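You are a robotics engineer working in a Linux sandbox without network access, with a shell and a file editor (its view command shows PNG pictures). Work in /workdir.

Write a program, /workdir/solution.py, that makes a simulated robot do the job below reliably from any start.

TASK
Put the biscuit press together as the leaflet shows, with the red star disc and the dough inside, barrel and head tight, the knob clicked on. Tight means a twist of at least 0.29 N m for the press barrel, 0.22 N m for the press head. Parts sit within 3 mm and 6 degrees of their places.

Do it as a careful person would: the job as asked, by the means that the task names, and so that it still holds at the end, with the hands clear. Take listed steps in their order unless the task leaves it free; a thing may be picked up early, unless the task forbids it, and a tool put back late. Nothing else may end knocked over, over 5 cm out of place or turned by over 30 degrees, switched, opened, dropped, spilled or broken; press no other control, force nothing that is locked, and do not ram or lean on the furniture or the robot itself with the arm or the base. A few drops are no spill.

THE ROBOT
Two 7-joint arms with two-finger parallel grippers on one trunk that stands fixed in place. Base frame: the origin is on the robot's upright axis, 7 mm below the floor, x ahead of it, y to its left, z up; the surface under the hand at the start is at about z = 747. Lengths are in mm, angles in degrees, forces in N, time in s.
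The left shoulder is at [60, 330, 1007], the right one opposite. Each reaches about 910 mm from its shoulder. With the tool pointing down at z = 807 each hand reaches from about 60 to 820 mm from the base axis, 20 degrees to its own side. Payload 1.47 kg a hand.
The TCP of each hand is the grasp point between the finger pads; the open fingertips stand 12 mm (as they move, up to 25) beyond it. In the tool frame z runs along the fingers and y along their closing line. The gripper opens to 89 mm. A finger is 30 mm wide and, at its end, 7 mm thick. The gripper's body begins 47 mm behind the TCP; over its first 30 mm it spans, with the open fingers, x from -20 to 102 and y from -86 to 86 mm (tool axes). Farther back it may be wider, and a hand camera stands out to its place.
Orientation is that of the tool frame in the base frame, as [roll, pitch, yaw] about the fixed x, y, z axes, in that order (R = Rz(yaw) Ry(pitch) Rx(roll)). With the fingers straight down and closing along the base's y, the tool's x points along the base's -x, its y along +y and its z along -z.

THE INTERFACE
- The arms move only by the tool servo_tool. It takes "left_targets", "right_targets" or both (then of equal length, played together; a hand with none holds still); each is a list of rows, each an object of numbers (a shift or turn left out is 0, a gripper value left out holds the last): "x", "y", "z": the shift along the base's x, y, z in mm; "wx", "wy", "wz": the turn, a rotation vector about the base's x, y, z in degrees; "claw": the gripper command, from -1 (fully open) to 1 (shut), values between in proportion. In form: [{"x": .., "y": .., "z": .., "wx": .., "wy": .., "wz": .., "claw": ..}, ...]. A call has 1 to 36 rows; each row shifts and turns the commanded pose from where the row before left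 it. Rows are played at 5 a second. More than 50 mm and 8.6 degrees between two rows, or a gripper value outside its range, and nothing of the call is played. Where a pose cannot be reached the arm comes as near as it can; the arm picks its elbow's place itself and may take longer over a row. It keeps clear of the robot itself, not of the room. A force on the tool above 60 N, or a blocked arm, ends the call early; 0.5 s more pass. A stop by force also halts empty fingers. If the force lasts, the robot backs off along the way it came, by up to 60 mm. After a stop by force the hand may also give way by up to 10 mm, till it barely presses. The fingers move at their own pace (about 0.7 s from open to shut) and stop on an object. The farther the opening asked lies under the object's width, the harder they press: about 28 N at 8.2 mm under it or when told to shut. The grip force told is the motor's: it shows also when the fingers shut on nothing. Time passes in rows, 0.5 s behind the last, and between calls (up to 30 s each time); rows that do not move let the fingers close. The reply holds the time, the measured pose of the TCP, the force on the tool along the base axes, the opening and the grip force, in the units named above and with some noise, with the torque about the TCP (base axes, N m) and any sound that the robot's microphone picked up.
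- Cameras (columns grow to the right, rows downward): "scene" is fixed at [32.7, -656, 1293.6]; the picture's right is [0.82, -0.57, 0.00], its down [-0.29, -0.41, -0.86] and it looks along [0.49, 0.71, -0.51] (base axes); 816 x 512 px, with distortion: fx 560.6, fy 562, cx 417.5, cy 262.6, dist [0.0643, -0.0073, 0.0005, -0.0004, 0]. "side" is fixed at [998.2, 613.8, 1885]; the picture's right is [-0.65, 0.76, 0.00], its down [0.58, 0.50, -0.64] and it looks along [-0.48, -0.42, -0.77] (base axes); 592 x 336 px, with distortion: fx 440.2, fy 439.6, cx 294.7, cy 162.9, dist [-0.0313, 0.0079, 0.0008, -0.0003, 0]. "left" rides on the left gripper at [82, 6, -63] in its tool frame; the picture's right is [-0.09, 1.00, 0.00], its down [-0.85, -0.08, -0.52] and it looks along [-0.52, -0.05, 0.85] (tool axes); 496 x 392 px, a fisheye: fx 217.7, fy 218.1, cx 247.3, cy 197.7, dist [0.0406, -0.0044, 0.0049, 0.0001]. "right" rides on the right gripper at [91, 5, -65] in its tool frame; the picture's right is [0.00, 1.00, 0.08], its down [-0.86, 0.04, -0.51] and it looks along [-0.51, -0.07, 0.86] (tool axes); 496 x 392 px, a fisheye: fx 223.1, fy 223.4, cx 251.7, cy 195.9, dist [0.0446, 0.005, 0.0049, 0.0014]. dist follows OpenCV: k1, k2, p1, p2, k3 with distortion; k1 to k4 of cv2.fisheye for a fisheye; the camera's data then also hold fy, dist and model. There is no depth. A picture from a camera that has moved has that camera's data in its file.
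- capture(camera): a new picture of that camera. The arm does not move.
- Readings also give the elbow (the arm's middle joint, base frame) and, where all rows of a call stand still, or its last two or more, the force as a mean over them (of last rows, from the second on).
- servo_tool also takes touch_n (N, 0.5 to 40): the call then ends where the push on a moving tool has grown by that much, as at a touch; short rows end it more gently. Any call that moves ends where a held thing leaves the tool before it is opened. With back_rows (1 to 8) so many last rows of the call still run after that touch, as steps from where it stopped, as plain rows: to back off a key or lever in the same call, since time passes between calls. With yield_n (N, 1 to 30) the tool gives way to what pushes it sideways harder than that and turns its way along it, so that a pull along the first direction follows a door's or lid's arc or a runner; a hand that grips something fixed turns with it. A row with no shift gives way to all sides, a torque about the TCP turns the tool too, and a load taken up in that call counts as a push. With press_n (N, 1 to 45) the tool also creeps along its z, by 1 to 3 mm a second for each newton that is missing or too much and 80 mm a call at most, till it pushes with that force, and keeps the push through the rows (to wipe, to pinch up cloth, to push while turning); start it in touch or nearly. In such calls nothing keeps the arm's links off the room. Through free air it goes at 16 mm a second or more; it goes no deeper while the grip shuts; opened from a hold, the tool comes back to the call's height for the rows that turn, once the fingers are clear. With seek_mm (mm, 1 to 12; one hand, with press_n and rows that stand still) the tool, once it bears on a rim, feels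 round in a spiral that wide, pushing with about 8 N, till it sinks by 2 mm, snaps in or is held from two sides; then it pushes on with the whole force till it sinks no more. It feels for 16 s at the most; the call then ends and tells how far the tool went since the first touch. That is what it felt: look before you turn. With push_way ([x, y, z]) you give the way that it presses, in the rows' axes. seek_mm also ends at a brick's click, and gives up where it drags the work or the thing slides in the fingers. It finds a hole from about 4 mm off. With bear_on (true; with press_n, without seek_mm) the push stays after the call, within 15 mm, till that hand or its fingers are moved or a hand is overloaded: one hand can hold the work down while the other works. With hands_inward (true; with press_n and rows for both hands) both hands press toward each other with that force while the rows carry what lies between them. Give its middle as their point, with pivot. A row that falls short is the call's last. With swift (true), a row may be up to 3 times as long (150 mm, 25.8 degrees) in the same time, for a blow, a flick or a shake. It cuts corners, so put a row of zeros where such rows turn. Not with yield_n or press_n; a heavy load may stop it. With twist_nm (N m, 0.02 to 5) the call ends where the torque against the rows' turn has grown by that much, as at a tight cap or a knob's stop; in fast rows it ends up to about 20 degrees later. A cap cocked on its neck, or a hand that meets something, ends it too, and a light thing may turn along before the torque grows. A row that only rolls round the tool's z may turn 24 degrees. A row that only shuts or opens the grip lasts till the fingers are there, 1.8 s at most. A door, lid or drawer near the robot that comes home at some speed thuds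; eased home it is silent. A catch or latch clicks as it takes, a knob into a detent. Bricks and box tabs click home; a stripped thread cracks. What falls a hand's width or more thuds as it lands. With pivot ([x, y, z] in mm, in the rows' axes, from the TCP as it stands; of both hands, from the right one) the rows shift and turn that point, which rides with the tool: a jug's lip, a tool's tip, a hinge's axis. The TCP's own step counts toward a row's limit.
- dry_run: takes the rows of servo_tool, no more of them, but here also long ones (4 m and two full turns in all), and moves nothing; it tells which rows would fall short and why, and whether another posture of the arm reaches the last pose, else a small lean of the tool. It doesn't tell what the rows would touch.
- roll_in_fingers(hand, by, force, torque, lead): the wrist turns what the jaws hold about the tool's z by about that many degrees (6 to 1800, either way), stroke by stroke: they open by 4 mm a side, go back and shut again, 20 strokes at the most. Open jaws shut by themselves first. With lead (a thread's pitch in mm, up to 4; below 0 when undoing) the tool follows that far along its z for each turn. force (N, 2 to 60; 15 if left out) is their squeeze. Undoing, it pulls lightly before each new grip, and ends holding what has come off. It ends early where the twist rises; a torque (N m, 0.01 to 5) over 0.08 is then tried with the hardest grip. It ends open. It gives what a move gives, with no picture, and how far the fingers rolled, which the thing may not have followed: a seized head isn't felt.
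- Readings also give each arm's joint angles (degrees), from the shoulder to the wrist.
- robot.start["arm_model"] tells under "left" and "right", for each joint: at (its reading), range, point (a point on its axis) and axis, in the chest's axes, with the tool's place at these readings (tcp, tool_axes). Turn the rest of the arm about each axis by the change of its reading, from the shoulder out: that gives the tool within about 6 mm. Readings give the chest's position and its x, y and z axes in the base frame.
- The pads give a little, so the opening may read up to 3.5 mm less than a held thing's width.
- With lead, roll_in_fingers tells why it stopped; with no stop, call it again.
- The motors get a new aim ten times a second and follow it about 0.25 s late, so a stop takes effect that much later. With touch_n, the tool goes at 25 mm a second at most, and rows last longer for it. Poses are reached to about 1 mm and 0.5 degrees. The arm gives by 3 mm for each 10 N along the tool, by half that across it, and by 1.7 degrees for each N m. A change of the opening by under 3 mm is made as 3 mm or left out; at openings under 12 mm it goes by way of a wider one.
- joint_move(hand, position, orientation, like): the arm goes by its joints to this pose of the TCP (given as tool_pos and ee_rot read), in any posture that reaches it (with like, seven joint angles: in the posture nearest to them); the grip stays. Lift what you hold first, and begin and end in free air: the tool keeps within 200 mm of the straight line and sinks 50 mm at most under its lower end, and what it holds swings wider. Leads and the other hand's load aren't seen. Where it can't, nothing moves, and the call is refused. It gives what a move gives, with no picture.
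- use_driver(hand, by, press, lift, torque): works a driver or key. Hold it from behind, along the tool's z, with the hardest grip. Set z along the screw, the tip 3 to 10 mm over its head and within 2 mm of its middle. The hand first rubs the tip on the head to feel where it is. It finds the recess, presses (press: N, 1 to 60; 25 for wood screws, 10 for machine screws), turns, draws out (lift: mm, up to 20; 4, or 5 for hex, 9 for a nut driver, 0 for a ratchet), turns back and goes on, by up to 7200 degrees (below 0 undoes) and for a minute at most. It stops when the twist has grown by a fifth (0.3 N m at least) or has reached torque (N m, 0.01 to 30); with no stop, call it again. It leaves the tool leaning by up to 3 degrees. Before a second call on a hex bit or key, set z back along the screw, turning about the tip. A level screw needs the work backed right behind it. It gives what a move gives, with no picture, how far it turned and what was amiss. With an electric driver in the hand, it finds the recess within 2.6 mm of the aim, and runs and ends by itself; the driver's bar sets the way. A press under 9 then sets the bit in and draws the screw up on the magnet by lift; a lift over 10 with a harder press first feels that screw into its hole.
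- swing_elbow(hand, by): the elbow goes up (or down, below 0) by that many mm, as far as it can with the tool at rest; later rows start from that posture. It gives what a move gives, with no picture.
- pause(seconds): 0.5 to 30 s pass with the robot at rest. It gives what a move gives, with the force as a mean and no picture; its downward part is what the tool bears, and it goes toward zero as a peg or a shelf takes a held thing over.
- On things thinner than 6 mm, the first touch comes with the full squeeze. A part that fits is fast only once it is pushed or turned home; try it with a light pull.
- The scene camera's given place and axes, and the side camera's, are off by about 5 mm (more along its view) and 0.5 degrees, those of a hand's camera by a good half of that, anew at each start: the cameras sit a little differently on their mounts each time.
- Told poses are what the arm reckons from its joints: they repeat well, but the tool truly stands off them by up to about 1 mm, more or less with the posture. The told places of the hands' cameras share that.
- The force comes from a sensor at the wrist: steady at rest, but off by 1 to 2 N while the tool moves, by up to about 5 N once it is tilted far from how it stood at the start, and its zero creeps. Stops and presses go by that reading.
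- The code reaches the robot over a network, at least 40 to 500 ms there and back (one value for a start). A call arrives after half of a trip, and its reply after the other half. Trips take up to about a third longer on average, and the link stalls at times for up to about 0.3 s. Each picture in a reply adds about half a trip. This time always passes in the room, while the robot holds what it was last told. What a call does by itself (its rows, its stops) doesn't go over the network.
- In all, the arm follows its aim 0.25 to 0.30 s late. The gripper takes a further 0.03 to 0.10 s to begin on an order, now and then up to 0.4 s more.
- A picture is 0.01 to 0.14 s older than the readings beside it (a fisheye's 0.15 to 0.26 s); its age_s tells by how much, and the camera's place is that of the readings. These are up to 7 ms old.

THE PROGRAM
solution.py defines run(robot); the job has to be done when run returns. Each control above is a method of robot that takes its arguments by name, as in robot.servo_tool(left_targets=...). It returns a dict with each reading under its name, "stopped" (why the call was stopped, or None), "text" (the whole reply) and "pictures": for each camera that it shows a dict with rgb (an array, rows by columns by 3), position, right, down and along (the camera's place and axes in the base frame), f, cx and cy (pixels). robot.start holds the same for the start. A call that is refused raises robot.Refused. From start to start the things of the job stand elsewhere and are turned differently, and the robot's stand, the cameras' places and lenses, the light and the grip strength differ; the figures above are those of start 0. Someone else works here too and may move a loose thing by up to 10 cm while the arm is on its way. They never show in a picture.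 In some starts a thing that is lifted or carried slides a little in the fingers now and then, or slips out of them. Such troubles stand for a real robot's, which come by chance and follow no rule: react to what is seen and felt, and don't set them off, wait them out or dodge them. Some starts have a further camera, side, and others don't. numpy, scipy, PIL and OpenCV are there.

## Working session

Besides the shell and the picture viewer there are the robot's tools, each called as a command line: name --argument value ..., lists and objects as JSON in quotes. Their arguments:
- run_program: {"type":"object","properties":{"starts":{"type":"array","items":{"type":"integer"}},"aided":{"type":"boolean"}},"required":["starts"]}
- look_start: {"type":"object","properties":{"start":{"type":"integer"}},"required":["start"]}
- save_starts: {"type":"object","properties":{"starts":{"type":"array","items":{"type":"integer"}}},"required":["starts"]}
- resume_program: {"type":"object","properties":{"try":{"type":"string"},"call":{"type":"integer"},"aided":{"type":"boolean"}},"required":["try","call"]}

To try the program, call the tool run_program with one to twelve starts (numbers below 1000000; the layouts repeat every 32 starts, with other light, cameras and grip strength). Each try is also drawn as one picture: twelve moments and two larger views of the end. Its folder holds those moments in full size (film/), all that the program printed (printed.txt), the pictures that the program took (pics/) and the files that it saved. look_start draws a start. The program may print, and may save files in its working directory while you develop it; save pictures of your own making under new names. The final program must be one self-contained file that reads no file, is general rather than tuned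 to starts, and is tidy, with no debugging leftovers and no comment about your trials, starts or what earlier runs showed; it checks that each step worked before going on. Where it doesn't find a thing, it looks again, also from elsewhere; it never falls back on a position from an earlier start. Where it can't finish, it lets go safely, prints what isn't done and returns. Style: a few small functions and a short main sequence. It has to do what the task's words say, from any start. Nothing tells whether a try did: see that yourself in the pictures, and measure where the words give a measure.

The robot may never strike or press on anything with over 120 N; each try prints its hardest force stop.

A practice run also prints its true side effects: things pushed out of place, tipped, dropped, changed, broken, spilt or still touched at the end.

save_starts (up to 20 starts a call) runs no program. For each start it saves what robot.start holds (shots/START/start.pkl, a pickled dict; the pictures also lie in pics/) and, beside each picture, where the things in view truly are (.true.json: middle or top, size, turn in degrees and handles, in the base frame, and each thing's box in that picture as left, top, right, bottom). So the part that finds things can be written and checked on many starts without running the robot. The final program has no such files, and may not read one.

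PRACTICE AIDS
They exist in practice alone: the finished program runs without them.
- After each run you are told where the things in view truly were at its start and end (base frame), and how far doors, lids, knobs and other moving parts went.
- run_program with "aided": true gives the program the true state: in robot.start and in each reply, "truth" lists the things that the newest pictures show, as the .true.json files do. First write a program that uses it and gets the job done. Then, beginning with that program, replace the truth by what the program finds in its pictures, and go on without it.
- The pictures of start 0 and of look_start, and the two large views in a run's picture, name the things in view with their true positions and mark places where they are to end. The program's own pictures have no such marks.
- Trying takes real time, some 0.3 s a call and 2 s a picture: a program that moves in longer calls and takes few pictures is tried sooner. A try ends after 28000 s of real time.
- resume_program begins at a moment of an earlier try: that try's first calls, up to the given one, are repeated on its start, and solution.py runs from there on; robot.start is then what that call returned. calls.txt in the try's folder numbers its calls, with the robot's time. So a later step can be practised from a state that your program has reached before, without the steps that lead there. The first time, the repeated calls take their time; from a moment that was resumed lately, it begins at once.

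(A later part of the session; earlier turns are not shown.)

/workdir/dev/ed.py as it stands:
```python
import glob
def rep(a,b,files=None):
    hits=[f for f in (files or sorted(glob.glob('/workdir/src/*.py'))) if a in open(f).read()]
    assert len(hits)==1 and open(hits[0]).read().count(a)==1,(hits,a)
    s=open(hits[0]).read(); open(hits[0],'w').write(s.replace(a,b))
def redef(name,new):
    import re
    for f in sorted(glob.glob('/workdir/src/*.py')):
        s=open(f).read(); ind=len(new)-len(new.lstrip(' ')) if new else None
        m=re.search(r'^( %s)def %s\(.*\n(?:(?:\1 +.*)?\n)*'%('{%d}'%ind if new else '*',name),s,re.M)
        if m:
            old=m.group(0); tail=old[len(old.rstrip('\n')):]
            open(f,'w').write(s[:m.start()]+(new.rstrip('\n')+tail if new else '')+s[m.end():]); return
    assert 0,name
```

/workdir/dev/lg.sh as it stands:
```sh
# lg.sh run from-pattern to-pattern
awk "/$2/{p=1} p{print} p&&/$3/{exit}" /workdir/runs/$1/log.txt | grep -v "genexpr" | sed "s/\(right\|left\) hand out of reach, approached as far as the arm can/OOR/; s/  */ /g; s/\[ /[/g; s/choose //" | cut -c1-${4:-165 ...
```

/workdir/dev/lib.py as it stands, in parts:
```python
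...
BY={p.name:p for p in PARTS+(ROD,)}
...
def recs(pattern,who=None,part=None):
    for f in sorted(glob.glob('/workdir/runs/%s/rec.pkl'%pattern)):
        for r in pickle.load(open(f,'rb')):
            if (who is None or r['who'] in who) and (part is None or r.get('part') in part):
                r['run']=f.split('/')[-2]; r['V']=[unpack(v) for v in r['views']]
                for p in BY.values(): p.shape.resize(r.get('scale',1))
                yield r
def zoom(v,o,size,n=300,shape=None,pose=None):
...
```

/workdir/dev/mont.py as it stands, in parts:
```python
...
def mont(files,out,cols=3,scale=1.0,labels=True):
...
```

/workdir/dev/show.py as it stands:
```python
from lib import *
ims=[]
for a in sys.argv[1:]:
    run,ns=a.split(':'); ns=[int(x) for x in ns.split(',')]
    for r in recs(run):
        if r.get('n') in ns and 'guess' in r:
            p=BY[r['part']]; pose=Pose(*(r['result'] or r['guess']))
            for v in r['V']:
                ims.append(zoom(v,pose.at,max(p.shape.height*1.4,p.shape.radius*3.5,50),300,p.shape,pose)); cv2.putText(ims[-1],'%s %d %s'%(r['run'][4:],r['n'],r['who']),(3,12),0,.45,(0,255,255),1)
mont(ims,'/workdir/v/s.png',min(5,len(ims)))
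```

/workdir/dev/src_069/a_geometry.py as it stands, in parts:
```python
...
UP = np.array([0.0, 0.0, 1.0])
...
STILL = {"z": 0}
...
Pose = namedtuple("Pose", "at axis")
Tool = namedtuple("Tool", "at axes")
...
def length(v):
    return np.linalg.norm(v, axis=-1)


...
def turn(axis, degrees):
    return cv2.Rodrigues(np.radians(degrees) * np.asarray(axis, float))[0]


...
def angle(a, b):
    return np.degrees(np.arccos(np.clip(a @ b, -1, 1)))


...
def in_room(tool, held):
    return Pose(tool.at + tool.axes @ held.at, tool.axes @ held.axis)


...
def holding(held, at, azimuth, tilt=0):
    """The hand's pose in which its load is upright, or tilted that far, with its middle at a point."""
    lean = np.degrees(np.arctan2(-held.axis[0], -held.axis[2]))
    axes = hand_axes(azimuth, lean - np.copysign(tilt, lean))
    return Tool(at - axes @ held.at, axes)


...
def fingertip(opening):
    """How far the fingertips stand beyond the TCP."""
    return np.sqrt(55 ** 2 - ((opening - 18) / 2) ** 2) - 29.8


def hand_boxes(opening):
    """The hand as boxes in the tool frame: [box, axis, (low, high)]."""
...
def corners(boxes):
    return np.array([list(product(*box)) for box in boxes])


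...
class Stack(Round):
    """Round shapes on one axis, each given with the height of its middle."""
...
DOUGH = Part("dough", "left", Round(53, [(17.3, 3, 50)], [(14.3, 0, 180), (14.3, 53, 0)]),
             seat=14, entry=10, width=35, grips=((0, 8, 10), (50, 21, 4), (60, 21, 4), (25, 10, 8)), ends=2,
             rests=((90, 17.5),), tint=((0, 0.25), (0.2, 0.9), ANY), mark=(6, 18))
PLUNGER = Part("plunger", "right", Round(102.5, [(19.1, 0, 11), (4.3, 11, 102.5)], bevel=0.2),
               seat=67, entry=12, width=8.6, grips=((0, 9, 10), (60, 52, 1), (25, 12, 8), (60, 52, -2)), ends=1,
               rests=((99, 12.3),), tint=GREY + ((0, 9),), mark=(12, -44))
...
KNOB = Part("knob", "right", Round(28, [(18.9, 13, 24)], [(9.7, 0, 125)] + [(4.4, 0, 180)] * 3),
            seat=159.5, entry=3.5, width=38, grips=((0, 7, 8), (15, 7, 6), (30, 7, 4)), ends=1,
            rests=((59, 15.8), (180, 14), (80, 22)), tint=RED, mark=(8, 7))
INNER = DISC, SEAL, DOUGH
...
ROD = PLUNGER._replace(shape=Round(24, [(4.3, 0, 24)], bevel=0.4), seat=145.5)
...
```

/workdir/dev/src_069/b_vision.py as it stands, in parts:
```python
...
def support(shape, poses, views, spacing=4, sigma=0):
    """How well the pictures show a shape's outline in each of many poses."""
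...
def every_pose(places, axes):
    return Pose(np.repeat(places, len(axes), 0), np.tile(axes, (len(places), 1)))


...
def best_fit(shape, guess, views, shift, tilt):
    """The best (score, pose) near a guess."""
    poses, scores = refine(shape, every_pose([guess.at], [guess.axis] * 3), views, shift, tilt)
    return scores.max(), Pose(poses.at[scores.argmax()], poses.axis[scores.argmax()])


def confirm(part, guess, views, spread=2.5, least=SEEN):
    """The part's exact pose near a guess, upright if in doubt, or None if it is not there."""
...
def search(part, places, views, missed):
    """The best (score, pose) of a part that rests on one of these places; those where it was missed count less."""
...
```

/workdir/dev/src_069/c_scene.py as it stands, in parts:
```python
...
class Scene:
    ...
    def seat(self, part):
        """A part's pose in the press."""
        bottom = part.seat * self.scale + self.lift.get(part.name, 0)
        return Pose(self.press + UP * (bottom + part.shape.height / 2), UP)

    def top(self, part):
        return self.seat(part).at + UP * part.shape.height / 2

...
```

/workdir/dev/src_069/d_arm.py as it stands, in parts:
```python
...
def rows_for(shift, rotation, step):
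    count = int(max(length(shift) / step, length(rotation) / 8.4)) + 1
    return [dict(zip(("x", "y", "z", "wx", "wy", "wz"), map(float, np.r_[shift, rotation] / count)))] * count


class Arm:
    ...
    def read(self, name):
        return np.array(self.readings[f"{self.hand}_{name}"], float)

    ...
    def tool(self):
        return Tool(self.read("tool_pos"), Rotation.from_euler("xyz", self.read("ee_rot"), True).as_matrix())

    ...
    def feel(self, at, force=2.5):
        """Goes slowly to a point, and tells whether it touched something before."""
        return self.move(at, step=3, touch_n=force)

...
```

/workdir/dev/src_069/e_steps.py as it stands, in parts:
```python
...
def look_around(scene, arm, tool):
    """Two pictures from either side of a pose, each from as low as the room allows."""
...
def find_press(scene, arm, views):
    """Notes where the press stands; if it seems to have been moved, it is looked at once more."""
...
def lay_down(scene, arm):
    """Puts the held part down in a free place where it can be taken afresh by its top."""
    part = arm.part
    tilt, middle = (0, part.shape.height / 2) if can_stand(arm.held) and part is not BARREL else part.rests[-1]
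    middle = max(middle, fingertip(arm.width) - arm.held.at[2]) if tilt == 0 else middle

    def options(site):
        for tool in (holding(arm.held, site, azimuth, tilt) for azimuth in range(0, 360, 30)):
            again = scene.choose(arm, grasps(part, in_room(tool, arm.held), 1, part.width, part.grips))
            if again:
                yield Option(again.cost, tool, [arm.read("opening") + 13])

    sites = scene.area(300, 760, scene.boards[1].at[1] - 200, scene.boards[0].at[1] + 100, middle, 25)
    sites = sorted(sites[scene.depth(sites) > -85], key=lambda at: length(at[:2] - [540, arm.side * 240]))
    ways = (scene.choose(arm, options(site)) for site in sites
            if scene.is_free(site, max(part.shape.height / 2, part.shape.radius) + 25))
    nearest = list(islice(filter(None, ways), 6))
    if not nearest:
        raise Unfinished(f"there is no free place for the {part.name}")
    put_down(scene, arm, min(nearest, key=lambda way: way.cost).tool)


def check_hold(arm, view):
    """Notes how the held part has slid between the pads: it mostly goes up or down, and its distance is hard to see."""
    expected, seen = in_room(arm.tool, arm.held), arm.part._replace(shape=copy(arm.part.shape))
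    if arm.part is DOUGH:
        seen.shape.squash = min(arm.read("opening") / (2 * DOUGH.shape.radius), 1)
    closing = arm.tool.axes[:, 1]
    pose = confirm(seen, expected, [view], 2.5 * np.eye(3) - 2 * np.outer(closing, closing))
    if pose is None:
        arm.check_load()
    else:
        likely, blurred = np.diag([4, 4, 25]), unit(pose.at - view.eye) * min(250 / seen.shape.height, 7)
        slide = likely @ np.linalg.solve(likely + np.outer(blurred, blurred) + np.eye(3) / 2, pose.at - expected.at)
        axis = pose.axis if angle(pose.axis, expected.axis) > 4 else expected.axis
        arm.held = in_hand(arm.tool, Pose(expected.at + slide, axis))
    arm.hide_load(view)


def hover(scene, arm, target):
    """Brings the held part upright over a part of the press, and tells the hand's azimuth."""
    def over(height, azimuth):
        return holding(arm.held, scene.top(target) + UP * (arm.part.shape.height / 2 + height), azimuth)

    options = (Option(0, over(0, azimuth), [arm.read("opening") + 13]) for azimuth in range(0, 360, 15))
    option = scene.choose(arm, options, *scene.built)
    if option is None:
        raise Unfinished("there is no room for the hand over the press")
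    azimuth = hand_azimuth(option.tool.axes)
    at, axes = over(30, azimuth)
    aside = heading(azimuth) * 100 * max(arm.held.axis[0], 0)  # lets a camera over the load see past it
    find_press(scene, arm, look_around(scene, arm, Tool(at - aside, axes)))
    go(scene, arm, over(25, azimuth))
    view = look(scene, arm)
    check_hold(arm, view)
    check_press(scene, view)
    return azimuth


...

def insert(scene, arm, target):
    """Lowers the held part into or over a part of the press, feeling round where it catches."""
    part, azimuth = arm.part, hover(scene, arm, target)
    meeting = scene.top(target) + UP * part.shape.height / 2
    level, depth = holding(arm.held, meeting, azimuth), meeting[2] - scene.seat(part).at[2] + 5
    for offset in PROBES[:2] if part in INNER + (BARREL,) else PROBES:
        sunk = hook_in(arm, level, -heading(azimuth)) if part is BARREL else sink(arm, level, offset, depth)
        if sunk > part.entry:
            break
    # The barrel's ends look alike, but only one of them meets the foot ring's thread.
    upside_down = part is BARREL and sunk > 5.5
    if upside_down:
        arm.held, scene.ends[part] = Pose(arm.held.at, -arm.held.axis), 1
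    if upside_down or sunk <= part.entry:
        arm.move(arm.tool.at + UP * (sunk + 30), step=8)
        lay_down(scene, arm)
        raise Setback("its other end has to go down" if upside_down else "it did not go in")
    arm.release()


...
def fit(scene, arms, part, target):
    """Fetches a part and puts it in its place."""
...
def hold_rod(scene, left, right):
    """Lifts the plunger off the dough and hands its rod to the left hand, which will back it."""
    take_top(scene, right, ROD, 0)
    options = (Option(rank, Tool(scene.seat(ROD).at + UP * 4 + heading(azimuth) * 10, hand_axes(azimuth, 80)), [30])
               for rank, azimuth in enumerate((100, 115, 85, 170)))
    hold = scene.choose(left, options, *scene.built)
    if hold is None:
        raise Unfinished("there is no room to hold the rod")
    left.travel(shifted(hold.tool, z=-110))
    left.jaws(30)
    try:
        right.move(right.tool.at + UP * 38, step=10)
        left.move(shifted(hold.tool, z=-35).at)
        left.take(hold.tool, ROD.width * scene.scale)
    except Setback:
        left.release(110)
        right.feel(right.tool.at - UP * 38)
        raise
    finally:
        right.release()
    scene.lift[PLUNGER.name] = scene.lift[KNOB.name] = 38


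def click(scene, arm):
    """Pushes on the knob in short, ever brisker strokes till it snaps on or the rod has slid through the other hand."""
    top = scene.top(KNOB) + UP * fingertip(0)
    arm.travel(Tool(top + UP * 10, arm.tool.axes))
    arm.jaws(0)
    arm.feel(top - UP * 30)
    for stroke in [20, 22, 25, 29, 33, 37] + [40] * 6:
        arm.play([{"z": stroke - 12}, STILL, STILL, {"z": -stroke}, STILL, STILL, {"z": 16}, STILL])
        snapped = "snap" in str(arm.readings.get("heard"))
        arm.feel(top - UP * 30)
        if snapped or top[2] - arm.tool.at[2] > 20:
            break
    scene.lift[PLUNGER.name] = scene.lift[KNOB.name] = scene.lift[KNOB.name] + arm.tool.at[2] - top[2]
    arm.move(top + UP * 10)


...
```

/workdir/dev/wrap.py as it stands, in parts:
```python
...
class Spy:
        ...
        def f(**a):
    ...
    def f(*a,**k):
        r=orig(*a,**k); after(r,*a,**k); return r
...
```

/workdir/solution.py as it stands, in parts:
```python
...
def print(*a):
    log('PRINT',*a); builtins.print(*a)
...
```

```bash
cd /workdir; cat > dev/ul.sh <<'E'
sh /workdir/dev/lg.sh "$@" | sed 's/err \[nan[ na]*\]//; s/held  *-1//; s/rod \[nan nan\] -1//; s/\[nan nan nan\]//; s/\/-1//'
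E
sh dev/ul.sh 069_start132 "scene table" "Stopped" | sed -n '1,2p;10p;18,40p'; echo; sh dev/ul.sh 069_start133 "see pick knob" "no room" | head -50; echo; sh dev/ul.sh 069_start137 "is_seated collar" "met something" 250
```

```text
 54 93 scene table 745.6 scale 1.01 {'left': array([1.2, -0.9, 2.3, -0.3, -0. , -0.2]), 'right': array([0.2, -0.9, 3.3, 0. , 0.1, 0. ])} true table None
 54 93 star disc [318. 373. 775.5]  tilt 2
 54 93 barrel [361.7 504.2 777.3]  tilt 100
 75 165 feel True short [-0.2 -1.1 7.9] 
 84 178 see stand_foot foot ring s 0.88 oc 0.00 d [-0.5 -1.6 -0.6]  tilt 0
 84 178 plan_grasp cost 1.5 [317.2 373.2 795.5] x [-0.2 1. -0. ] z [0. -0. -1.] [61.5 45.5] gaps [9.7 17.1 19.3]
 92 190 see pick star disc s 0.99 oc 0.00 d [-0.1 0.2 -1. ]  tilt 0
 92 190 plan_grasp cost 0.3 [317.9 373.2 794.5] x [0. 1. 0.] z [0. 0. -1.] [61.5 45.5] gaps [10.5 20.4 20.4]
 98 200 see pick star disc s 0.92 oc 0.00 d [-0.3 0. 0.5]  tilt 0
 99 205 feel False short [0.3 -0.2 0. ]
 100 207 grip True 45.5 44.9 27.7
 101 209 hover cost -0.5 [436.4 -2.9 794.1] x [0.3 1. 0. ] z [0. 0. -1.] [57.9] gaps [27.1 30. 30. ]
 107 219 press hover 2 0.63 d [0.3 0.2] 
 110 223 see check_hold star disc s 0.66 oc 0.00 d [-3.2 -10.5 12.2]  tilt 16
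 110 223 press hover 1 0.50 d [0.1 -0.3] 
 113 229 feel True short [-0.9 -0.4 44.9] 
 116 233 feel True short [0.7 -1.2 44.8] 
 117 235 PRINT Stopped, as there is no free place for the star disc. Not done: put the star disc in, put the sealing ring in, set the barrel on, screw the barrel tig

 602 1056 see pick knob s 0.83 oc 0.00 d [0.1 -0.2 -0.3]  tilt 0
 602 1056 plan_grasp cost -0.5 [492. -283.3 792.3] x [0.3 -1. 0. ] z [0. 0. -1.] [54.8 38.8] gaps [14.4 29.4 30. ]
 609 1066 see pick knob s 0.77 oc 0.00 d [-0.3 0.8 -0.3]  tilt 0
 610 1071 feel False short [-0. -0.4 -0.6]
 611 1073 grip True 38.8 38.8 28.3
 612 1075 hover cost -0.5 [404.6 34.4 986.7] x [0.3 -1. 0. ] z [0. 0. -1.] [51.8] gaps [30. 30. 30.]
 618 1084 press hover 2 0.25 d [0.5 -3.5]  
 621 1088 see check_hold knob s 0.74 oc 0.00 d [-0.4 0.4 -0. ]  tilt 0
 621 1088 press hover 1 0.21 d [0.1 -0.3]  
 622 1092 feel True short [-0.1 -0. 7.7] 
 624 1095 servo right [404.9, 30.7, 1028.5] F [-0.1, -0.4, -0.2] {'heard': 'thud'}
 631 1104 press is_seated 2 0.19 d [1.4 0.7]  
 631 1104 UNSEEN is_seated knob s -0.04 oc 0.50 d [0. 0. 0.]  tilt 0
 645 1122 SEARCH knob 4 -0.31 [413.2 -166.7 773.3]  tilt 83
 674 1171 SEARCH knob 12 -0.36 [589.4 -285.1 750.7]  tilt 80
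 674 1171 PRINT set the knob on: it was not in its place
 674 1171 plan_grasp cost 22.8 [596.8 -288.7 770.9] x [-1. -0.3 0.1] z [-0.1 0.2 -1. ] [54.6 38.6] gaps [-1.3 1. 30. ]
 676 1186 joint right [579.4, -252.6, 1032.2] F [-0.4, -0.3, -0.5] stopped (left hand): the force on the tool passed its limit at 60 N (the readings are from after t
 682 1193 see pick knob s 0.75 oc 0.34 d [1. 2.1 1.2]  tilt 78
 682 1193 plan_grasp cost 19.6 [596.9 -286.8 772.4] x [-1. -0.3 0. ] z [-0.1 0.2 -1. ] [54.6 38.6] gaps [-0.9 3. 30. ]
 688 1202 UNSEEN pick knob s 0.25 oc 0.34 d [0. 0. 0.]  tilt 78
 706 1228 SEARCH knob 4 -0.28 [588.4 -286. 750.8]  tilt 88
 734 1274 SEARCH knob 12 -0.27 [588.5 -285.8 752.6]  tilt 89
 734 1274 PRINT set the knob on: it was not where it had been
 734 1274 plan_grasp cost 13.5 [584.8 -291.6 772.2] x [1. 0.1 -0. ] z [-0. 0.3 -1. ] [54.6 38.6] gaps [-0.4 3.2 30. ]
 742 1295 see pick knob s 0.59 oc 0.32 d [1.2 0.1 4. ]  tilt 83
 742 1295 plan_grasp cost 10.8 [587.6 -286. 777.3] x [1. 0.2 -0.1] z [-0.1 -0. -1. ] [54.6 38.6] gaps [-1.5 12.8 30. ]
 748 1304 see pick knob s 0.42 oc 0.30 d [3.1 -1.3 -2.9]  tilt 80
 749 1308 feel True short [0.6 0.5 2.4]
 750 1310 grip False 38.6 0.0 22.2
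 769 1339 SEARCH knob 4 -0.30 [587.5 -280.3 749.8]  tilt 87
 797 1386 SEARCH knob 12 -0.39 [475.8 -299.5 737.1]  tilt 73
 797 1386 PRINT set the knob on: the fingers did not get round it
 813 1419 SEARCH knob 4 -0.27 [365. -329.7 757.2]  tilt 56
 841 1466 SEARCH knob 12 -0.31 [588.6 -280.3 756.8]  tilt 70
 841 1466 PRINT set the knob on: there was no room to take it

 862 1542 see is_seated collar s 0.58 oc 0.00 d [-0.1 0.4 0.2]  tilt 0
 870 1554 press take_top 2 0.33 d [0. -0.2]  
 873 1558 press take_top 1 0.31 d [0.4 -0.1]  
 875 1563 feel False short [0.3 -0.1 -0.1]
 876 1564 grip True 8.4 8.4 28.1
 876 1564 hold_rod cost -1.0 [464.3 30.4 890. ] x [-0. 0.2 -1. ] z [0.2 -1. -0.2] [30] gaps [30. 30. 30.]
 881 1573 servo right [466.2, 20.5, 949.7] F [0.1, 0.7, 0.5] row 5 (right hand): the held thing left the tool 
 884 1580 feel True short [0. -0.2 9.9]
 886 1583 PRINT hold the rod: the hand met something on its way
```

```bash
cd /workdir && for r in runs/05[1-4]_* runs/06[3-9]_*; do [ -f $r/log.txt ] && grep -B1 -A3 "check_hold knob" $r/log.txt | grep -E "press hover 2|feel True" | sed 's/.*hover 2 \(.*\) err.*rod/\1/; s/.*short \[.* \([-0-9.]\+\) *\] held.*/=\1/; s/\[nan nan\] -1//' | tr -s ' ' | tr '\n' ' ' && echo -n "| "; done; echo; grep -E "^ 67[4-7] " runs/069_start133/log.txt | cut -c1-250; grep -E "^67[3-8] " runs/069_start133/calls.txt; cd dev; python3 show.py 069_start132:110 069_start133:621; cp ../v/s.png ../v/s1.png; cat > t18.py <<'E'
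from lib import *
ims=[]
for r in recs(sys.argv[1],['press']):
    if int(sys.argv[2])<=r['n']<=int(sys.argv[3]):
        sc=r['scale']; shown=[ROD if n=='plunger' else BY[n] for n in r['built'] if BY[n] not in INNER]
        st=Stack([(p.shape,p.seat*sc+r['lift'].get(p.name,0)+p.shape.height/2) for p in shown])
        for v in r['V']:
            ims.append(zoom(v,r['found']+UP*130,170,300,st,Pose(r['found'],UP))); cv2.putText(ims[-1],'%d'%r['n'],(3,12),0,.45,(0,255,255),1)
mont(ims,'/workdir/v/s.png',min(5,len(ims)))
E
python3 t18.py 069_start133 618 621; python3 -c "
import cv2,numpy as np
a,b=cv2.imread('../v/s1.png'),cv2.imread('../v/s.png'); cv2.imwrite('../v/s.png',np.hstack([a,b]))"
```

```text
0.24 d [ 0.8 -0. ] [0. 0.] 0 =5.7 | 0.27 d [-0.2 -0.2] [ 0. -1.] 0 =6.4 | 0.28 d [-0.4 -0.3] [ 1. -1.] 0 =5.6 | 0.29 d [0.6 1.4] [ 0. -2.] 2 =17.2 =17.2 | 0.24 d [-0.7 -1. ] [-1. -1.] 0 =11.4 =14.4 | 0.24 d [0.4 0.9] [ 0. -1.] 0 =8. | 0.26 d [-0. -0.6] [1. 1.] 0 =5.4 | 0.25 d [-0.3 -0.8] [-1. 1.] 0 =12.9 =15.4 | | 0.26 d [ 0.1 -0.1] [ 1. -1.] 0 =4.3 | 0.29 d [ 0.8 -0.1] [ 0. -1.] 0 =15.1 =16.7 | 0.23 d [ 0.9 -0.3] [1. 1.] 0 =4.1 | 0.29 d [-0.1 0.3] [0. 1.] 0 =6.9 | 0.34 d [-0.2 -0. ] [-1. 1.] 0 =8.7 | 0.25 d [ 0.4 -0.2] [ 0. -1.] 0 =4. | | 0.25 d [-0.2 -0.4] [1. 0.] 0 =7.5 | 0.24 d [1.6 1.9] [-1. 1.] 1 =8.5 | | 0.30 d [0.5 0.5] [-1. 0.] 0 =14.5 =16.9 | 0.26 d [-0.6 -0.5] [-1. 0.] 0 =7.5 | 0.27 d [ 0. -0.3] [0. 0.] 0 =11.5 =11.5 | 0.26 d [-0.7 -0.5] [-1. 0.] 0 =5.3 | | 0.30 d [ 0.7 -0.5] [0. 0.] 0 =5.5 | 0.29 d [-0.7 1.3] [1. 0.] 0 =17.7 =17.7 0.27 d [ 1.4 -1.7] [1. 0.] 0 =7.1 | 0.27 d [ 0.6 -0.6] [0. 0.] 0 =7.6 | 0.26 d [-0.1 0.2] [1. 0.] 0 =5.6 | 0.29 d [0.4 0.1] [-1. 0.] 0 =20.3 =20. | 0.30 d [ 1.8 -0.2] [1. 0.] 0 =3.9 | 0.30 d [0. 0.3] [0. 1.] 0 =4.5 | 0.28 d [0.5 0.1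] [1. 0.] 0 =4.6 | 0.27 d [-0.7 -0.3] [0. 0.] 0 =7.3 | | | 0.29 d [-0. 0.1] [0. 1.] 0 =5.5 | 0.30 d [ 1. -0.4] [1. 0.] 0 =5.6 | | 0.28 d [ 0.2 -0.4] [0. 1.] 0 =6.8 | 0.27 d [0.6 0. ] [0. 0.] 0 =7. | 0.30 d [ 1.1 -0.2] [0. 1.] 0 =6.7 | 0.29 d [-0.2 -0.5] [0. 0.] 0 =6.4 | 0.33 d [ 0.1 -0.2] [-1. -1.] 0 =5.5 | 0.29 d [0.7 0.2] [-1. -1.] 0 =6.7 | 0.31 d [0.3 0.3] [1. 0.] 0 =7.2 | 0.31 d [0.6 0.2]  =5.5 | 0.30 d [ 1.3 -0.1]  =4.1 | 0.26 d [-0.2 -0.5]  =3.9 | 0.27 d [ 0.1 -0.4]  =4.5 | 0.25 d [-0.5 0.1]  =6.6 | 0.27 d [1. 0.6]  =7.6 | | 0.19 d [-0.3 3.5]  =15.1 =15.1 | 0.29 d [ 0.6 -0.1]  =5.7 | 0.19 d [ 0.2 -0.6]  =5.9 | 0.27 d [ 0.2 -0.2]  =3.6 | | 0.25 d [0.7 0.6] [0. 0.] 0 =9. 0.32 d [-2. 1.9] [-1. 0.] 0 =17. =16.8 | 0.25 d [ 0.1 -0.2] [ 0. -1.] 0 =5.9 0.23 d [-0.9 1. ] [0. 0.] 0 =5.3 | 0.28 d [ 0.1 -1.2] [0. 1.] 0 =7.1 0.25 d [ 0.2 -0.7] [ 0. -1.] 0 =7.8 | 0.24 d [-0.3 -0.7] [-1. -1.] 0 =5.2 0.25 d [-0.4 -1.2] [-1. -1.] 0 =5.1 | 0.27 d [-0.1 0.3]  =5.8 | | 0.25 d [ 0.5 -3.5]  =7.7 | 0.28 d [-0.2 -0.2]  =8. | 0.32 d [-0.3 -0.1]  =5.5 | 0.30 d [-0.3 -0.2]  =5.4 | 0.26 d [-1.1 -0.4]  =15.9 =13. | 0.25 d [0.2 0.6]  =7.6 | 
 674 1171   SEARCH knob 12 -0.36 [ 589.4 -285.1  750.7] [nan nan nan] tilt 80/-1
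 674 1171 PRINT set the knob on: it was not in its place
 674 1171   choose plan_grasp cost 22.8 [ 596.8 -288.7  770.9] x [-1.  -0.3  0.1] z [-0.1  0.2 -1. ] [54.6 38.6] gaps [-1.3  1.  30. ]
 676 1186      joint right [579.4, -252.6, 1032.2] F [-0.4, -0.3, -0.5] stopped (left hand): the force on the tool passed its limit at 60 N (the readings are from after the stop) 
673 1167.9 s servo_tool
674 1171.0 s joint_move
675 1181.5 s servo_tool
676 1186.1 s joint_move
677 1188.2 s servo_tool
678 1189.5 s pause
```

View /workdir/v/s.png

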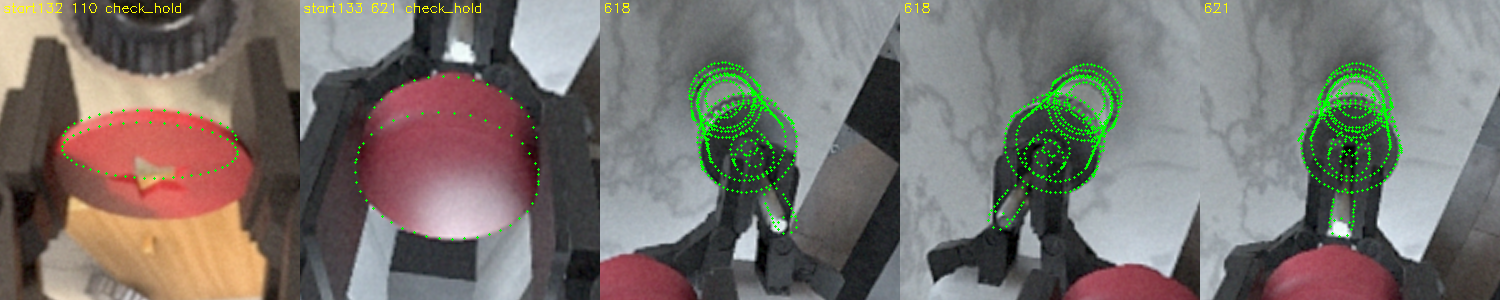

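```bash
cd /workdir && cat > dev/b10.py <<'E'
import numpy as np,re
def log(*a):
    with open('log.txt','a') as f: print(*a,file=f)
def run(robot):
    S={"z":0}
    def play(rows,**k): return robot.servo_tool(right_targets=rows,**k)
    def tr():
        r=robot.capture(camera='right'); t={x['name']:x for x in r.get('truth') or []}
        return [(t[n]['centre'],t[n]['tilt']) for n in('plunger knob','plunger') if n in t]
    for dy in (0,3.5,-7):
        play([{"y":dy},S])
        r=play([{"z":-2.9}]*14+[S],touch_n=2.5); log(dy,r['right_tool_pos'],r['right_ft_force'],tr())
        a=play([{"z":3,"x":2},S,S,S]); b=play([{"x":-4},S,S,S]); play([{"x":2},S])
        log('   wiggle',a['right_ft_force'],b['right_ft_force'],a['left_ft_force'],b['left_ft_force'],tr())
        play([{"z":10},{"z":10},S])
    play([{"z":30},S])
    for i in range(30):
        r=robot.joint_move(hand='right',position=[450,-300-50*(i%2),1060],orientation=[180,0,-60])
        if i%6==0 or r['stopped']: log(i,r['left_tool_pos'],r['left_ft_force'],r['stopped'])
E
cp dev/b10.py solution.py
```

```text
(no output)
```

resume_program --try "069_start133" --call 621 --aided true

```text
start 133: the program ran to its end; ended at 1168 s after 55 calls; force stops 0; side effects: press plunger is still touched; press collar is still touched; press knob is still touched; picture: runs/070_start133/film.png
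truly, at the start (base frame, mm): press foot ring middle [402.0, 42.0, 754.0], turned -135.0 degrees; star disc middle [455.0, 481.0, 772.0], turned 71.0 degrees; sealing ring middle [521.0, 412.0, 770.0], turned 69.0 degrees; dough log middle [547.0, 532.0, 784.0], turned 130.0 degrees; plunger middle [596.0, -117.0, 793.0], turned 41.0 degrees; stop collar middle [400.0, -269.0, 764.0], turned 106.0 degrees; press barrel middle [574.0, 252.0, 764.0], turned -169.0 degrees; press head middle [338.0, -314.0, 765.0], turned 17.0 degrees; plunger knob middle [492.0, -282.0, 771.0], turned -88.0 degrees; plunger stand middle [457.0, -237.0, 753.0], turned -79.0 degrees; diamond disc middle [435.0, 428.0, 772.0], turned -109.0 degrees; disc stand middle [537.0, 454.0, 755.0], turned -109.0 degrees; flower disc middle [472.0, 537.0, 772.0], turned -109.0 degrees; biscuit press leaflet middle [790.0, 27.0, 873.0], turned -93.0 degrees
truly, at the end (base frame, mm): press foot ring middle [405.0, 30.0, 754.0], turned -133.0 degrees; star disc middle [405.0, 29.0, 754.0], turned 69.0 degrees; sealing ring middle [405.0, 29.0, 757.0], turned 64.0 degrees; dough log middle [405.0, 28.0, 783.0], turned 129.0 degrees; plunger middle [405.0, 33.0, 891.0], turned 41.0 degrees; stop collar middle [405.0, 33.0, 877.0], turned 84.0 degrees; press barrel middle [405.0, 30.0, 811.0], turned -55.0 degrees; press head middle [405.0, 30.0, 860.0], turned -92.0 degrees; plunger knob middle [450.0, -348.0, 1039.0], turned -71.0 degrees; plunger stand middle [457.0, -237.0, 753.0], turned -79.0 degrees; biscuit press leaflet middle [790.0, 27.0, 873.0], turned -93.0 degrees; diamond disc middle [435.0, 428.0, 772.0], turned -109.0 degrees
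```

```bash
cd /workdir && cat $(ls -d runs/07*_start133 | tail -1)/log.txt
```

```text
0 [405.4, 31.1, 978.7] [-0.5, -0.7, 0.7] [([404.0, 32.0, 957.0], 0), ([404.0, 35.0, 891.0], 3)]
   wiggle [-0.4, -0.5, -0.5] [-0.3, -0.4, -0.4] [0.5, -1.0, 1.1] [0.6, -1.8, 3.6] [([404.0, 32.0, 960.0], 0), ([404.0, 34.0, 892.0], 4)]
3.5 [404.5, 34.6, 971.9] [-0.4, -0.3, -0.4] [([404.0, 36.0, 951.0], 0), ([404.0, 33.0, 892.0], 3)]
   wiggle [-2.8, -0.1, 0.1] [1.1, 0.4, -0.3] [2.5, -1.6, 0.2] [-0.2, -1.2, 1.4] [([404.0, 36.0, 953.0], 1), ([405.0, 33.0, 891.0], 5)]
-7 [405.3, 27.5, 978.7] [-0.4, -0.8, 0.3] [([405.0, 29.0, 957.0], 1), ([405.0, 33.0, 891.0], 5)]
   wiggle [-0.3, -0.3, -0.5] [-0.3, -0.3, -0.5] [0.9, -0.8, 0.0] [1.0, -0.7, 0.3] [([404.0, 29.0, 960.0], 1), ([405.0, 33.0, 891.0], 5)]
0 [403.3, 41.8, 903.8] [1.0, -0.8, 0.4] None
6 [403.2, 42.0, 903.8] [0.8, -0.7, 0.5] None
12 [403.1, 41.9, 903.8] [0.4, -1.0, 0.4] None
18 [403.1, 41.7, 903.8] [0.6, -1.0, 0.4] None
24 [403.1, 41.7, 903.8] [0.3, -1.2, 0.2] None
```

```bash
cd /workdir/dev && cat > t19.py <<'E'
from lib import *
import re
ims=[]
for r in recs('0[56][1-9]_*',['press']):
    if 'plunger' in r['lift'] and 'knob' not in r['built'] and len(r['V'])==2 and r['by']=='hover':
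        sc=r['scale']; seat=r['found']+UP*(ROD.seat*sc+r['lift']['plunger']+ROD.shape.height/2)
        s,p=best_fit(ROD.shape,Pose(seat,UP),r['V'],np.diag([1.5,1.5,4]),1.5)
        top=p.at+p.axis*ROD.shape.height/2
        L=open('../runs/%s/log.txt'%r['run']).read(); i=L.index('\n%4d '%r['n']); i=L.index('press hover',i)
        m=re.search(r'rod \[(.*?)\] (\S+)',L[i:]); rod=np.array(m[1].split(),float)
        sh=re.search(r'feel True.*short \[.* ([-\d.]+) *\] held',L[i:])
        print(r['run'][:3],r['run'][9:],'%.2f'%s,'d',top-seat-UP*ROD.shape.height/2,'old',(r['found']-r['true'])[:2]-rod,'new',(top-r['true'])[:2]-rod,m[2],sh and sh[1])
E
python3 t19.py | sed 's/  */ /g; s/\[ /[/g; s/old .nan.*nan. -1//'
```

```text
051 65 0.49 d [0. 0.8 -1.2] old [0.6 -0.1] new [0.6 0.8] 0 5.7
051 73 0.43 d [-0.3 -0.2 -0.3] old [0.2 -0. ] new [-0.1 -0.2] 0 6.4
051 75 0.51 d [-0.1 -0.8 0.6] old [-0.4 0.1] new [-0.5 -0.7] 0 5.6
051 77 0.38 d [-0.8 -0.9 0.7] old [-0. 0.5] new [-0.8 -0.5] 2 17.2
051 82 0.41 d [-0.4 -0.4 1. ] old [0.1 -1.3] new [-0.3 -1.7] 0 11.4
051 85 0.42 d [-0.8 -0.5 3.2] old [0.3 0.9] new [-0.5 0.4] 0 8.
051 86 0.48 d [0.1 0.2 -0. ] old [0.2 -1.4] new [0.3 -1.1] 0 5.4
051 88 0.45 d [-1.1 1.1 -0.5] old [0.8 -1.6] new [-0.4 -0.5] 0 12.9
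052 67 0.44 d [-0.1 0.1 -0.1] old [-0.1 -1. ] new [-0.2 -0.9] 0 4.3
052 79 0.51 d [-1. -0.2 0.9] old [0.1 0.6] new [-1. 0.4] 0 15.1
052 80 0.46 d [-0.7 0.7 -0.9] old [-0.2 -0.8] new [-0.9 -0.2] 0 4.1
052 87 0.58 d [0. 0.5 1.1] old [-0.2 -0.6] new [-0.2 -0.2] 0 6.9
052 90 0.41 d [-0.8 0. 0.7] old [0.6 -0.6] new [-0.2 -0.6] 0 8.7
052 91 0.54 d [-0.5 0.1 -0.3] old [0.2 -0.3] new [-0.3 -0.2] 0 4.
052 94 0.48 d [-0.1 0.7 0.4] old [-0.3 -0.4] new [-0.4 0.2] 0 7.5
052 95 0.44 d [-0.2 0.7 0.4] old [-0. 0.1] new [-0.3 0.8] 1 8.5
054 57 0.53 d [-0.5 -0.2 1.8] old [1. 0.1] new [0.5 -0.1] 0 14.5
054 66 0.52 d [-0.5 -0.5 0.5] old [0.1 0.3] new [-0.4 -0.2] 0 7.5
054 71 0.48 d [-0.4 1.1 -0.2] old [-0.2 -0.2] new [-0.6 0.8] 0 11.5
054 74 0.47 d [-1.1 -0.1 -0.9] old [-0.4 -0.7] new [-1.5 -0.8] 0 5.3
054 93 0.44 d [0.1 -0.6 -0.2] old [0.1 -0.7] new [0.2 -1.3] 0 5.5
063 116 0.55 d [1.2 -0.9 1. ] old [-0.6 1.5] new [0.5 0.6] 0 17.7
063 116 0.39 d [0.3 1.8 -1. ] old [0.7 -0.2] new [1. 1.7] 0 7.1
063 78 0.45 d [-0.6 0.3 -5.9] old [0.5 -1.4] new [-0.1 -1.1] 0 7.6
063 81 0.48 d [0.5 -0. -5.9] old [-0.7 0.5] new [-0.2 0.5] 0 5.6
063 84 0.50 d [-0.8 -0.9 1.3] old [0.2 0.1] new [-0.7 -0.8] 0 20.3
063 89 0.45 d [1.3 0.6 -1.4] old [-0.5 0.1] new [0.8 0.7] 0 3.9
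063 92 0.54 d [-0.4 0.2 -0.6] old [0. -0.4] new [-0.4 -0.2] 0 4.5
063 96 0.45 d [-0.4 0.6 -1. ] old [0.4 -0.4] new [0. 0.2] 0 4.6
063 99 0.39 d [-0.2 0.9 -0.4] old [0.4 -1. ] new [0.1 -0.1] 0 7.3
065 101 0.51 d [0. 0.6 -1. ] old [-0.2 -0.7] new [-0.2 -0.1] 0 5.5
065 103 0.47 d [-0.8 -0.8 0.3] old [0.5 -0.8] new [-0.3 -1.6] 0 5.6
065 105 0.45 d [-0. 0.1 -0.4] old [-0.1 -1.1] new [-0.1 -1. ] 0 6.8
065 107 0.51 d [-0.8 0.7 0.3] old [0.6 -0.9] new [-0.1 -0.2] 0 7.
065 109 0.43 d [-0. 1.9 -0.5] old [0.3 -1.5] new [0.3 0.5] 0 6.7
065 111 0.47 d [0.1 -0.1 1.1] old [-0. -0.5] new [0.1 -0.7] 0 6.4
065 112 0.47 d [-1.3 -0.3 1.2] old [1. 0.7] new [-0.3 0.4] 0 5.5
065 114 0.45 d [-0.1 0. 0.4] old [0.5 0.7] new [0.4 0.8] 0 6.7
065 119 0.54 d [0.4 0.5 0.1] old [-0.3 -0.8] new [0.1 -0.3] 0 7.2
066 120 0.48 d [-0.5 -0.7 1. ]  5.5
066 121 0.57 d [-1. 0.1 -1.5]  4.1
066 123 0.48 d [-0.7 -0.5 -0.4]  3.9
066 124 0.47 d [-1.1 -1.1 -0.9]  4.5
066 125 0.41 d [0. -1.4 0.8]  6.6
066 126 0.46 d [0.2 -0.2 1.7]  7.6
066 128 0.51 d [0. -3.1 -1.1]  15.1
066 129 0.47 d [-1.6 -0.8 -0.8]  5.7
066 130 0.50 d [-1.5 -0.4 0.2]  5.9
066 136 0.49 d [-0.5 0.1 -1.2]  3.6
068 123 0.48 d [-0.3 0.2 1.3] old [-0.1 0.7] new [-0.4 0.9] 0 9.
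068 123 0.40 d [0.2 -2.7 6.1] old [-0.8 2.1] new [-0.6 -0.6] 0 17.
068 125 0.44 d [-0.6 -1. 0.3] old [0.6 -0.2] new [0. -1.2] 0 5.9
068 125 0.41 d [0.2 -1.7 0.2] old [-0.6 0.1] new [-0.4 -1.6] 0 5.3
068 127 0.51 d [0.5 1.2 -3.8] old [-0.3 -1.4] new [0.2 -0.2] 0 7.1
068 127 0.45 d [1. 0.4 -2.1] old [-0.4 -0.4] new [0.6 -0.1] 0 7.8
068 128 0.47 d [-0.2 -0.1 -4.9] old [0.7 -0.1] new [0.4 -0.2] 0 5.2
068 128 0.51 d [0.1 0.5 -1.6] old [0.5 -0.6] new [0.6 -0.1] 0 5.1
069 131 0.50 d [-0.8 -0.3 0.4]  5.8
069 133 0.42 d [-0.4 4.6 -8.2]  7.7
069 134 0.49 d [-0.4 0.2 -1.6]  8.
069 135 0.47 d [0.6 0.2 -2.1]  5.5
069 137 0.44 d [-0.9 -0.2 -1.4]  5.4
069 138 0.59 d [-0.7 0.3 -0.6]  15.9
069 139 0.47 d [-0.8 -0.6 1.1]  7.6
```

```bash
cd /workdir/dev && cat > p17.py <<'E'
from ed import *
rep('''    def top(self, part):''','''    def shift_plunger(self, by):
        self.lift[PLUNGER.name] = self.lift[KNOB.name] = self.lift.get(KNOB.name, 0) + by

    def top(self, part):''')
rep('''    scene.lift[PLUNGER.name] = scene.lift[KNOB.name] = 38
''','''    scene.shift_plunger(38)
''')
rep('''        if snapped or top[2] - arm.tool.at[2] > 20:
            break
    scene.lift[PLUNGER.name] = scene.lift[KNOB.name] = scene.lift[KNOB.name] + arm.tool.at[2] - top[2]
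''','''        if snapped or top[2] - arm.tool.at[2] > scene.lift[KNOB.name] - 16:
            break
    scene.shift_plunger(arm.tool.at[2] - top[2])
''')
rep('''    find_press(scene, arm, look_around(scene, arm, Tool(at - aside, axes)))
''','''    views = look_around(scene, arm, Tool(at - aside, axes))
    find_press(scene, arm, views)
    if arm.part is KNOB:  # the other hand hides the press and may lean the rod
        score, rod = best_fit(ROD.shape, scene.seat(ROD), views, np.diag([1.5, 1.5, 4]), 1.5)
        if score > 0.3:
            scene.press[:2] = (rod.at + rod.axis * ROD.shape.height / 2)[:2]
''')
rep('''def insert(scene, arm, target):''','''def is_on_rod(scene, arm):
    """Feels by a wiggle whether the held knob has the rod in its bore; if so, notes how high it sits."""
    aside, forces = arm.tool.axes[:, 1] * 2.5, []
    for shift in UP * 3 + aside, -2 * aside, aside:
        arm.play(rows_for(shift, 0 * UP, 10) + [STILL] * 3)
        forces.append(arm.read("ft_force"))
    if length((forces[0] - forces[1])[:2]) < 1.5:
        return False
    arm.feel(arm.tool.at - UP * 12, 4)
    scene.shift_plunger(in_room(arm.tool, arm.held).at[2] - scene.seat(KNOB).at[2])
    return True


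def insert(scene, arm, target):''')
rep('''meeting[2] - scene.seat(part).at[2] + 5
''','''meeting[2] - scene.seat(part).at[2] + 18
''')
rep('''        if sunk > part.entry:
            break
''','''        is_in = sunk > part.entry and (part is not KNOB or is_on_rod(scene, arm))
        if is_in:
            break
''')
rep('''    if upside_down or sunk <= part.entry:''','''    if upside_down or not is_in:''')
rep('seat=159.5, entry=3.5,','seat=159.5, entry=0,')
rep('''    middle = max(middle, fingertip(arm.width) - arm.held.at[2]) if tilt == 0 else middle
''','''    at, axes = holding(arm.held, 0 * UP, 0, tilt)
    middle = max(middle, -(at + corners(hand_boxes(arm.read("opening") + 13)) @ axes.T)[..., 2].min())
''')
rep('''    pose = confirm(seen, expected, [view], 2.5 * np.eye(3) - 2 * np.outer(closing, closing))
    if pose is None:
''','''    fits = [confirm(seen, Pose(expected.at, turn(closing, swing) @ expected.axis), [view],
                    2.5 * np.eye(3) - 2 * np.outer(closing, closing)) for swing in (0, -20, 20)]
    pose = max(filter(None, fits), default=None, key=lambda fit: support(seen.shape, every_pose([fit.at], [fit.axis]), [view], 2)
               - angle(fit.axis, expected.axis) / 200 - length(fit.at - expected.at) / 100)
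    if pose is None:
''')
E
python3 p17.py; cat > t20.py <<'E'
from lib import *
from copy import copy
n=0
for r in recs('0[56][1-9]_*',['check_hold']):
    n+=1
    if n%2!=int(sys.argv[1]): continue
    v=r['V'][0]; closing=v.tool.axes[:,1]; e=Pose(*r['guess']); p=BY[r['part']]; seen=p._replace(shape=copy(p.shape))
    if p is DOUGH: seen.shape.squash=.91
    fits=[confirm(seen,Pose(e.at,turn(closing,s)@e.axis),[v],2.5*np.eye(3)-2*np.outer(closing,closing)) for s in(0,-20,20)]
    sc=lambda f:support(seen.shape,every_pose([f.at],[f.axis]),[v],2)[0]
    b=max(filter(None,fits),default=None,key=lambda f:sc(f)-angle(f.axis,e.axis)/200-length(f.at-e.at)/100)
    t=min(r['tilt'],180-r['tilt']); a=fits[0]
    if b is None or a is None: print(r['run'],p.name,'none',b and (sc(b),angle(b.axis,UP)),t)
    elif abs(angle(a.axis,UP)-angle(b.axis,UP))>3 or (t>=0 and abs(angle(b.axis,UP)-t)>5): print(r['run'],r['n'],p.name,'first %.2f %.0f'%(sc(a),angle(a.axis,UP)),'best %.2f %.0f'%(sc(b),angle(b.axis,UP)),b.at-e.at,'true',t)
print(n)
E
(python3 t20.py 0 > /tmp/a0 2>&1 & python3 t20.py 1 > /tmp/a1 2>&1; wait); cat /tmp/a0 /tmp/a1 | sed 's/  */ /g; s/\[ /[/g; s/_start/ /'
```

```text
051 85 482 plunger first 0.47 25 best 0.38 0 [0.9 -6.7 8. ] true 0
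063 96 sealing ring none (np.float64(0.5951466713713863), np.float64(0.002562345120281331)) 0
065 119 plunger none (np.float64(0.4118502870077449), np.float64(8.346149804079825)) 0
066 120 plunger none (np.float64(0.43414583715324684), np.float64(28.204512853727273)) -1
066 126 plunger none (np.float64(0.35521020809225173), np.float64(40.755602588182185)) -1
066 127 plunger none (np.float64(0.3975664057613541), np.float64(42.70314339512083)) -1
066 130 sealing ring none (np.float64(0.48759149602028606), np.float64(17.22658532332469)) -1
066 130 760 knob first 0.46 0 best 0.55 6 [0.5 -3.2 4.9] true -1
068 127 plunger none None 0
541
052 66 449 plunger first 0.45 27 best 0.37 0 [1.3 -7.1 4.1] true 0
052 67 plunger none None 2
052 87 plunger none (np.float64(0.43331084193408803), np.float64(0.002562345120281331)) 0
052 94 plunger none None 0
052 95 plunger none (np.float64(0.4058311913708015), np.float64(0.002562345120281331)) 0
063 116 676 knob first 0.64 0 best 0.64 0 [1. -2.7 2.2] true 6
063 78 plunger none None 0
063 81 plunger none None 0
063 96 sealing ring none (np.float64(0.6154794796884347), np.float64(0.002562345120281331)) 0
063 99 plunger none None 2
065 111 415 plunger first 0.52 26 best 0.43 0 [0.9 -4.2 -1.7] true 0
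065 112 plunger none None 0
066 121 421 plunger first 0.59 20 best 0.50 0 [1.3 -5. 2.2] true -1
066 128 plunger none None -1
541
```

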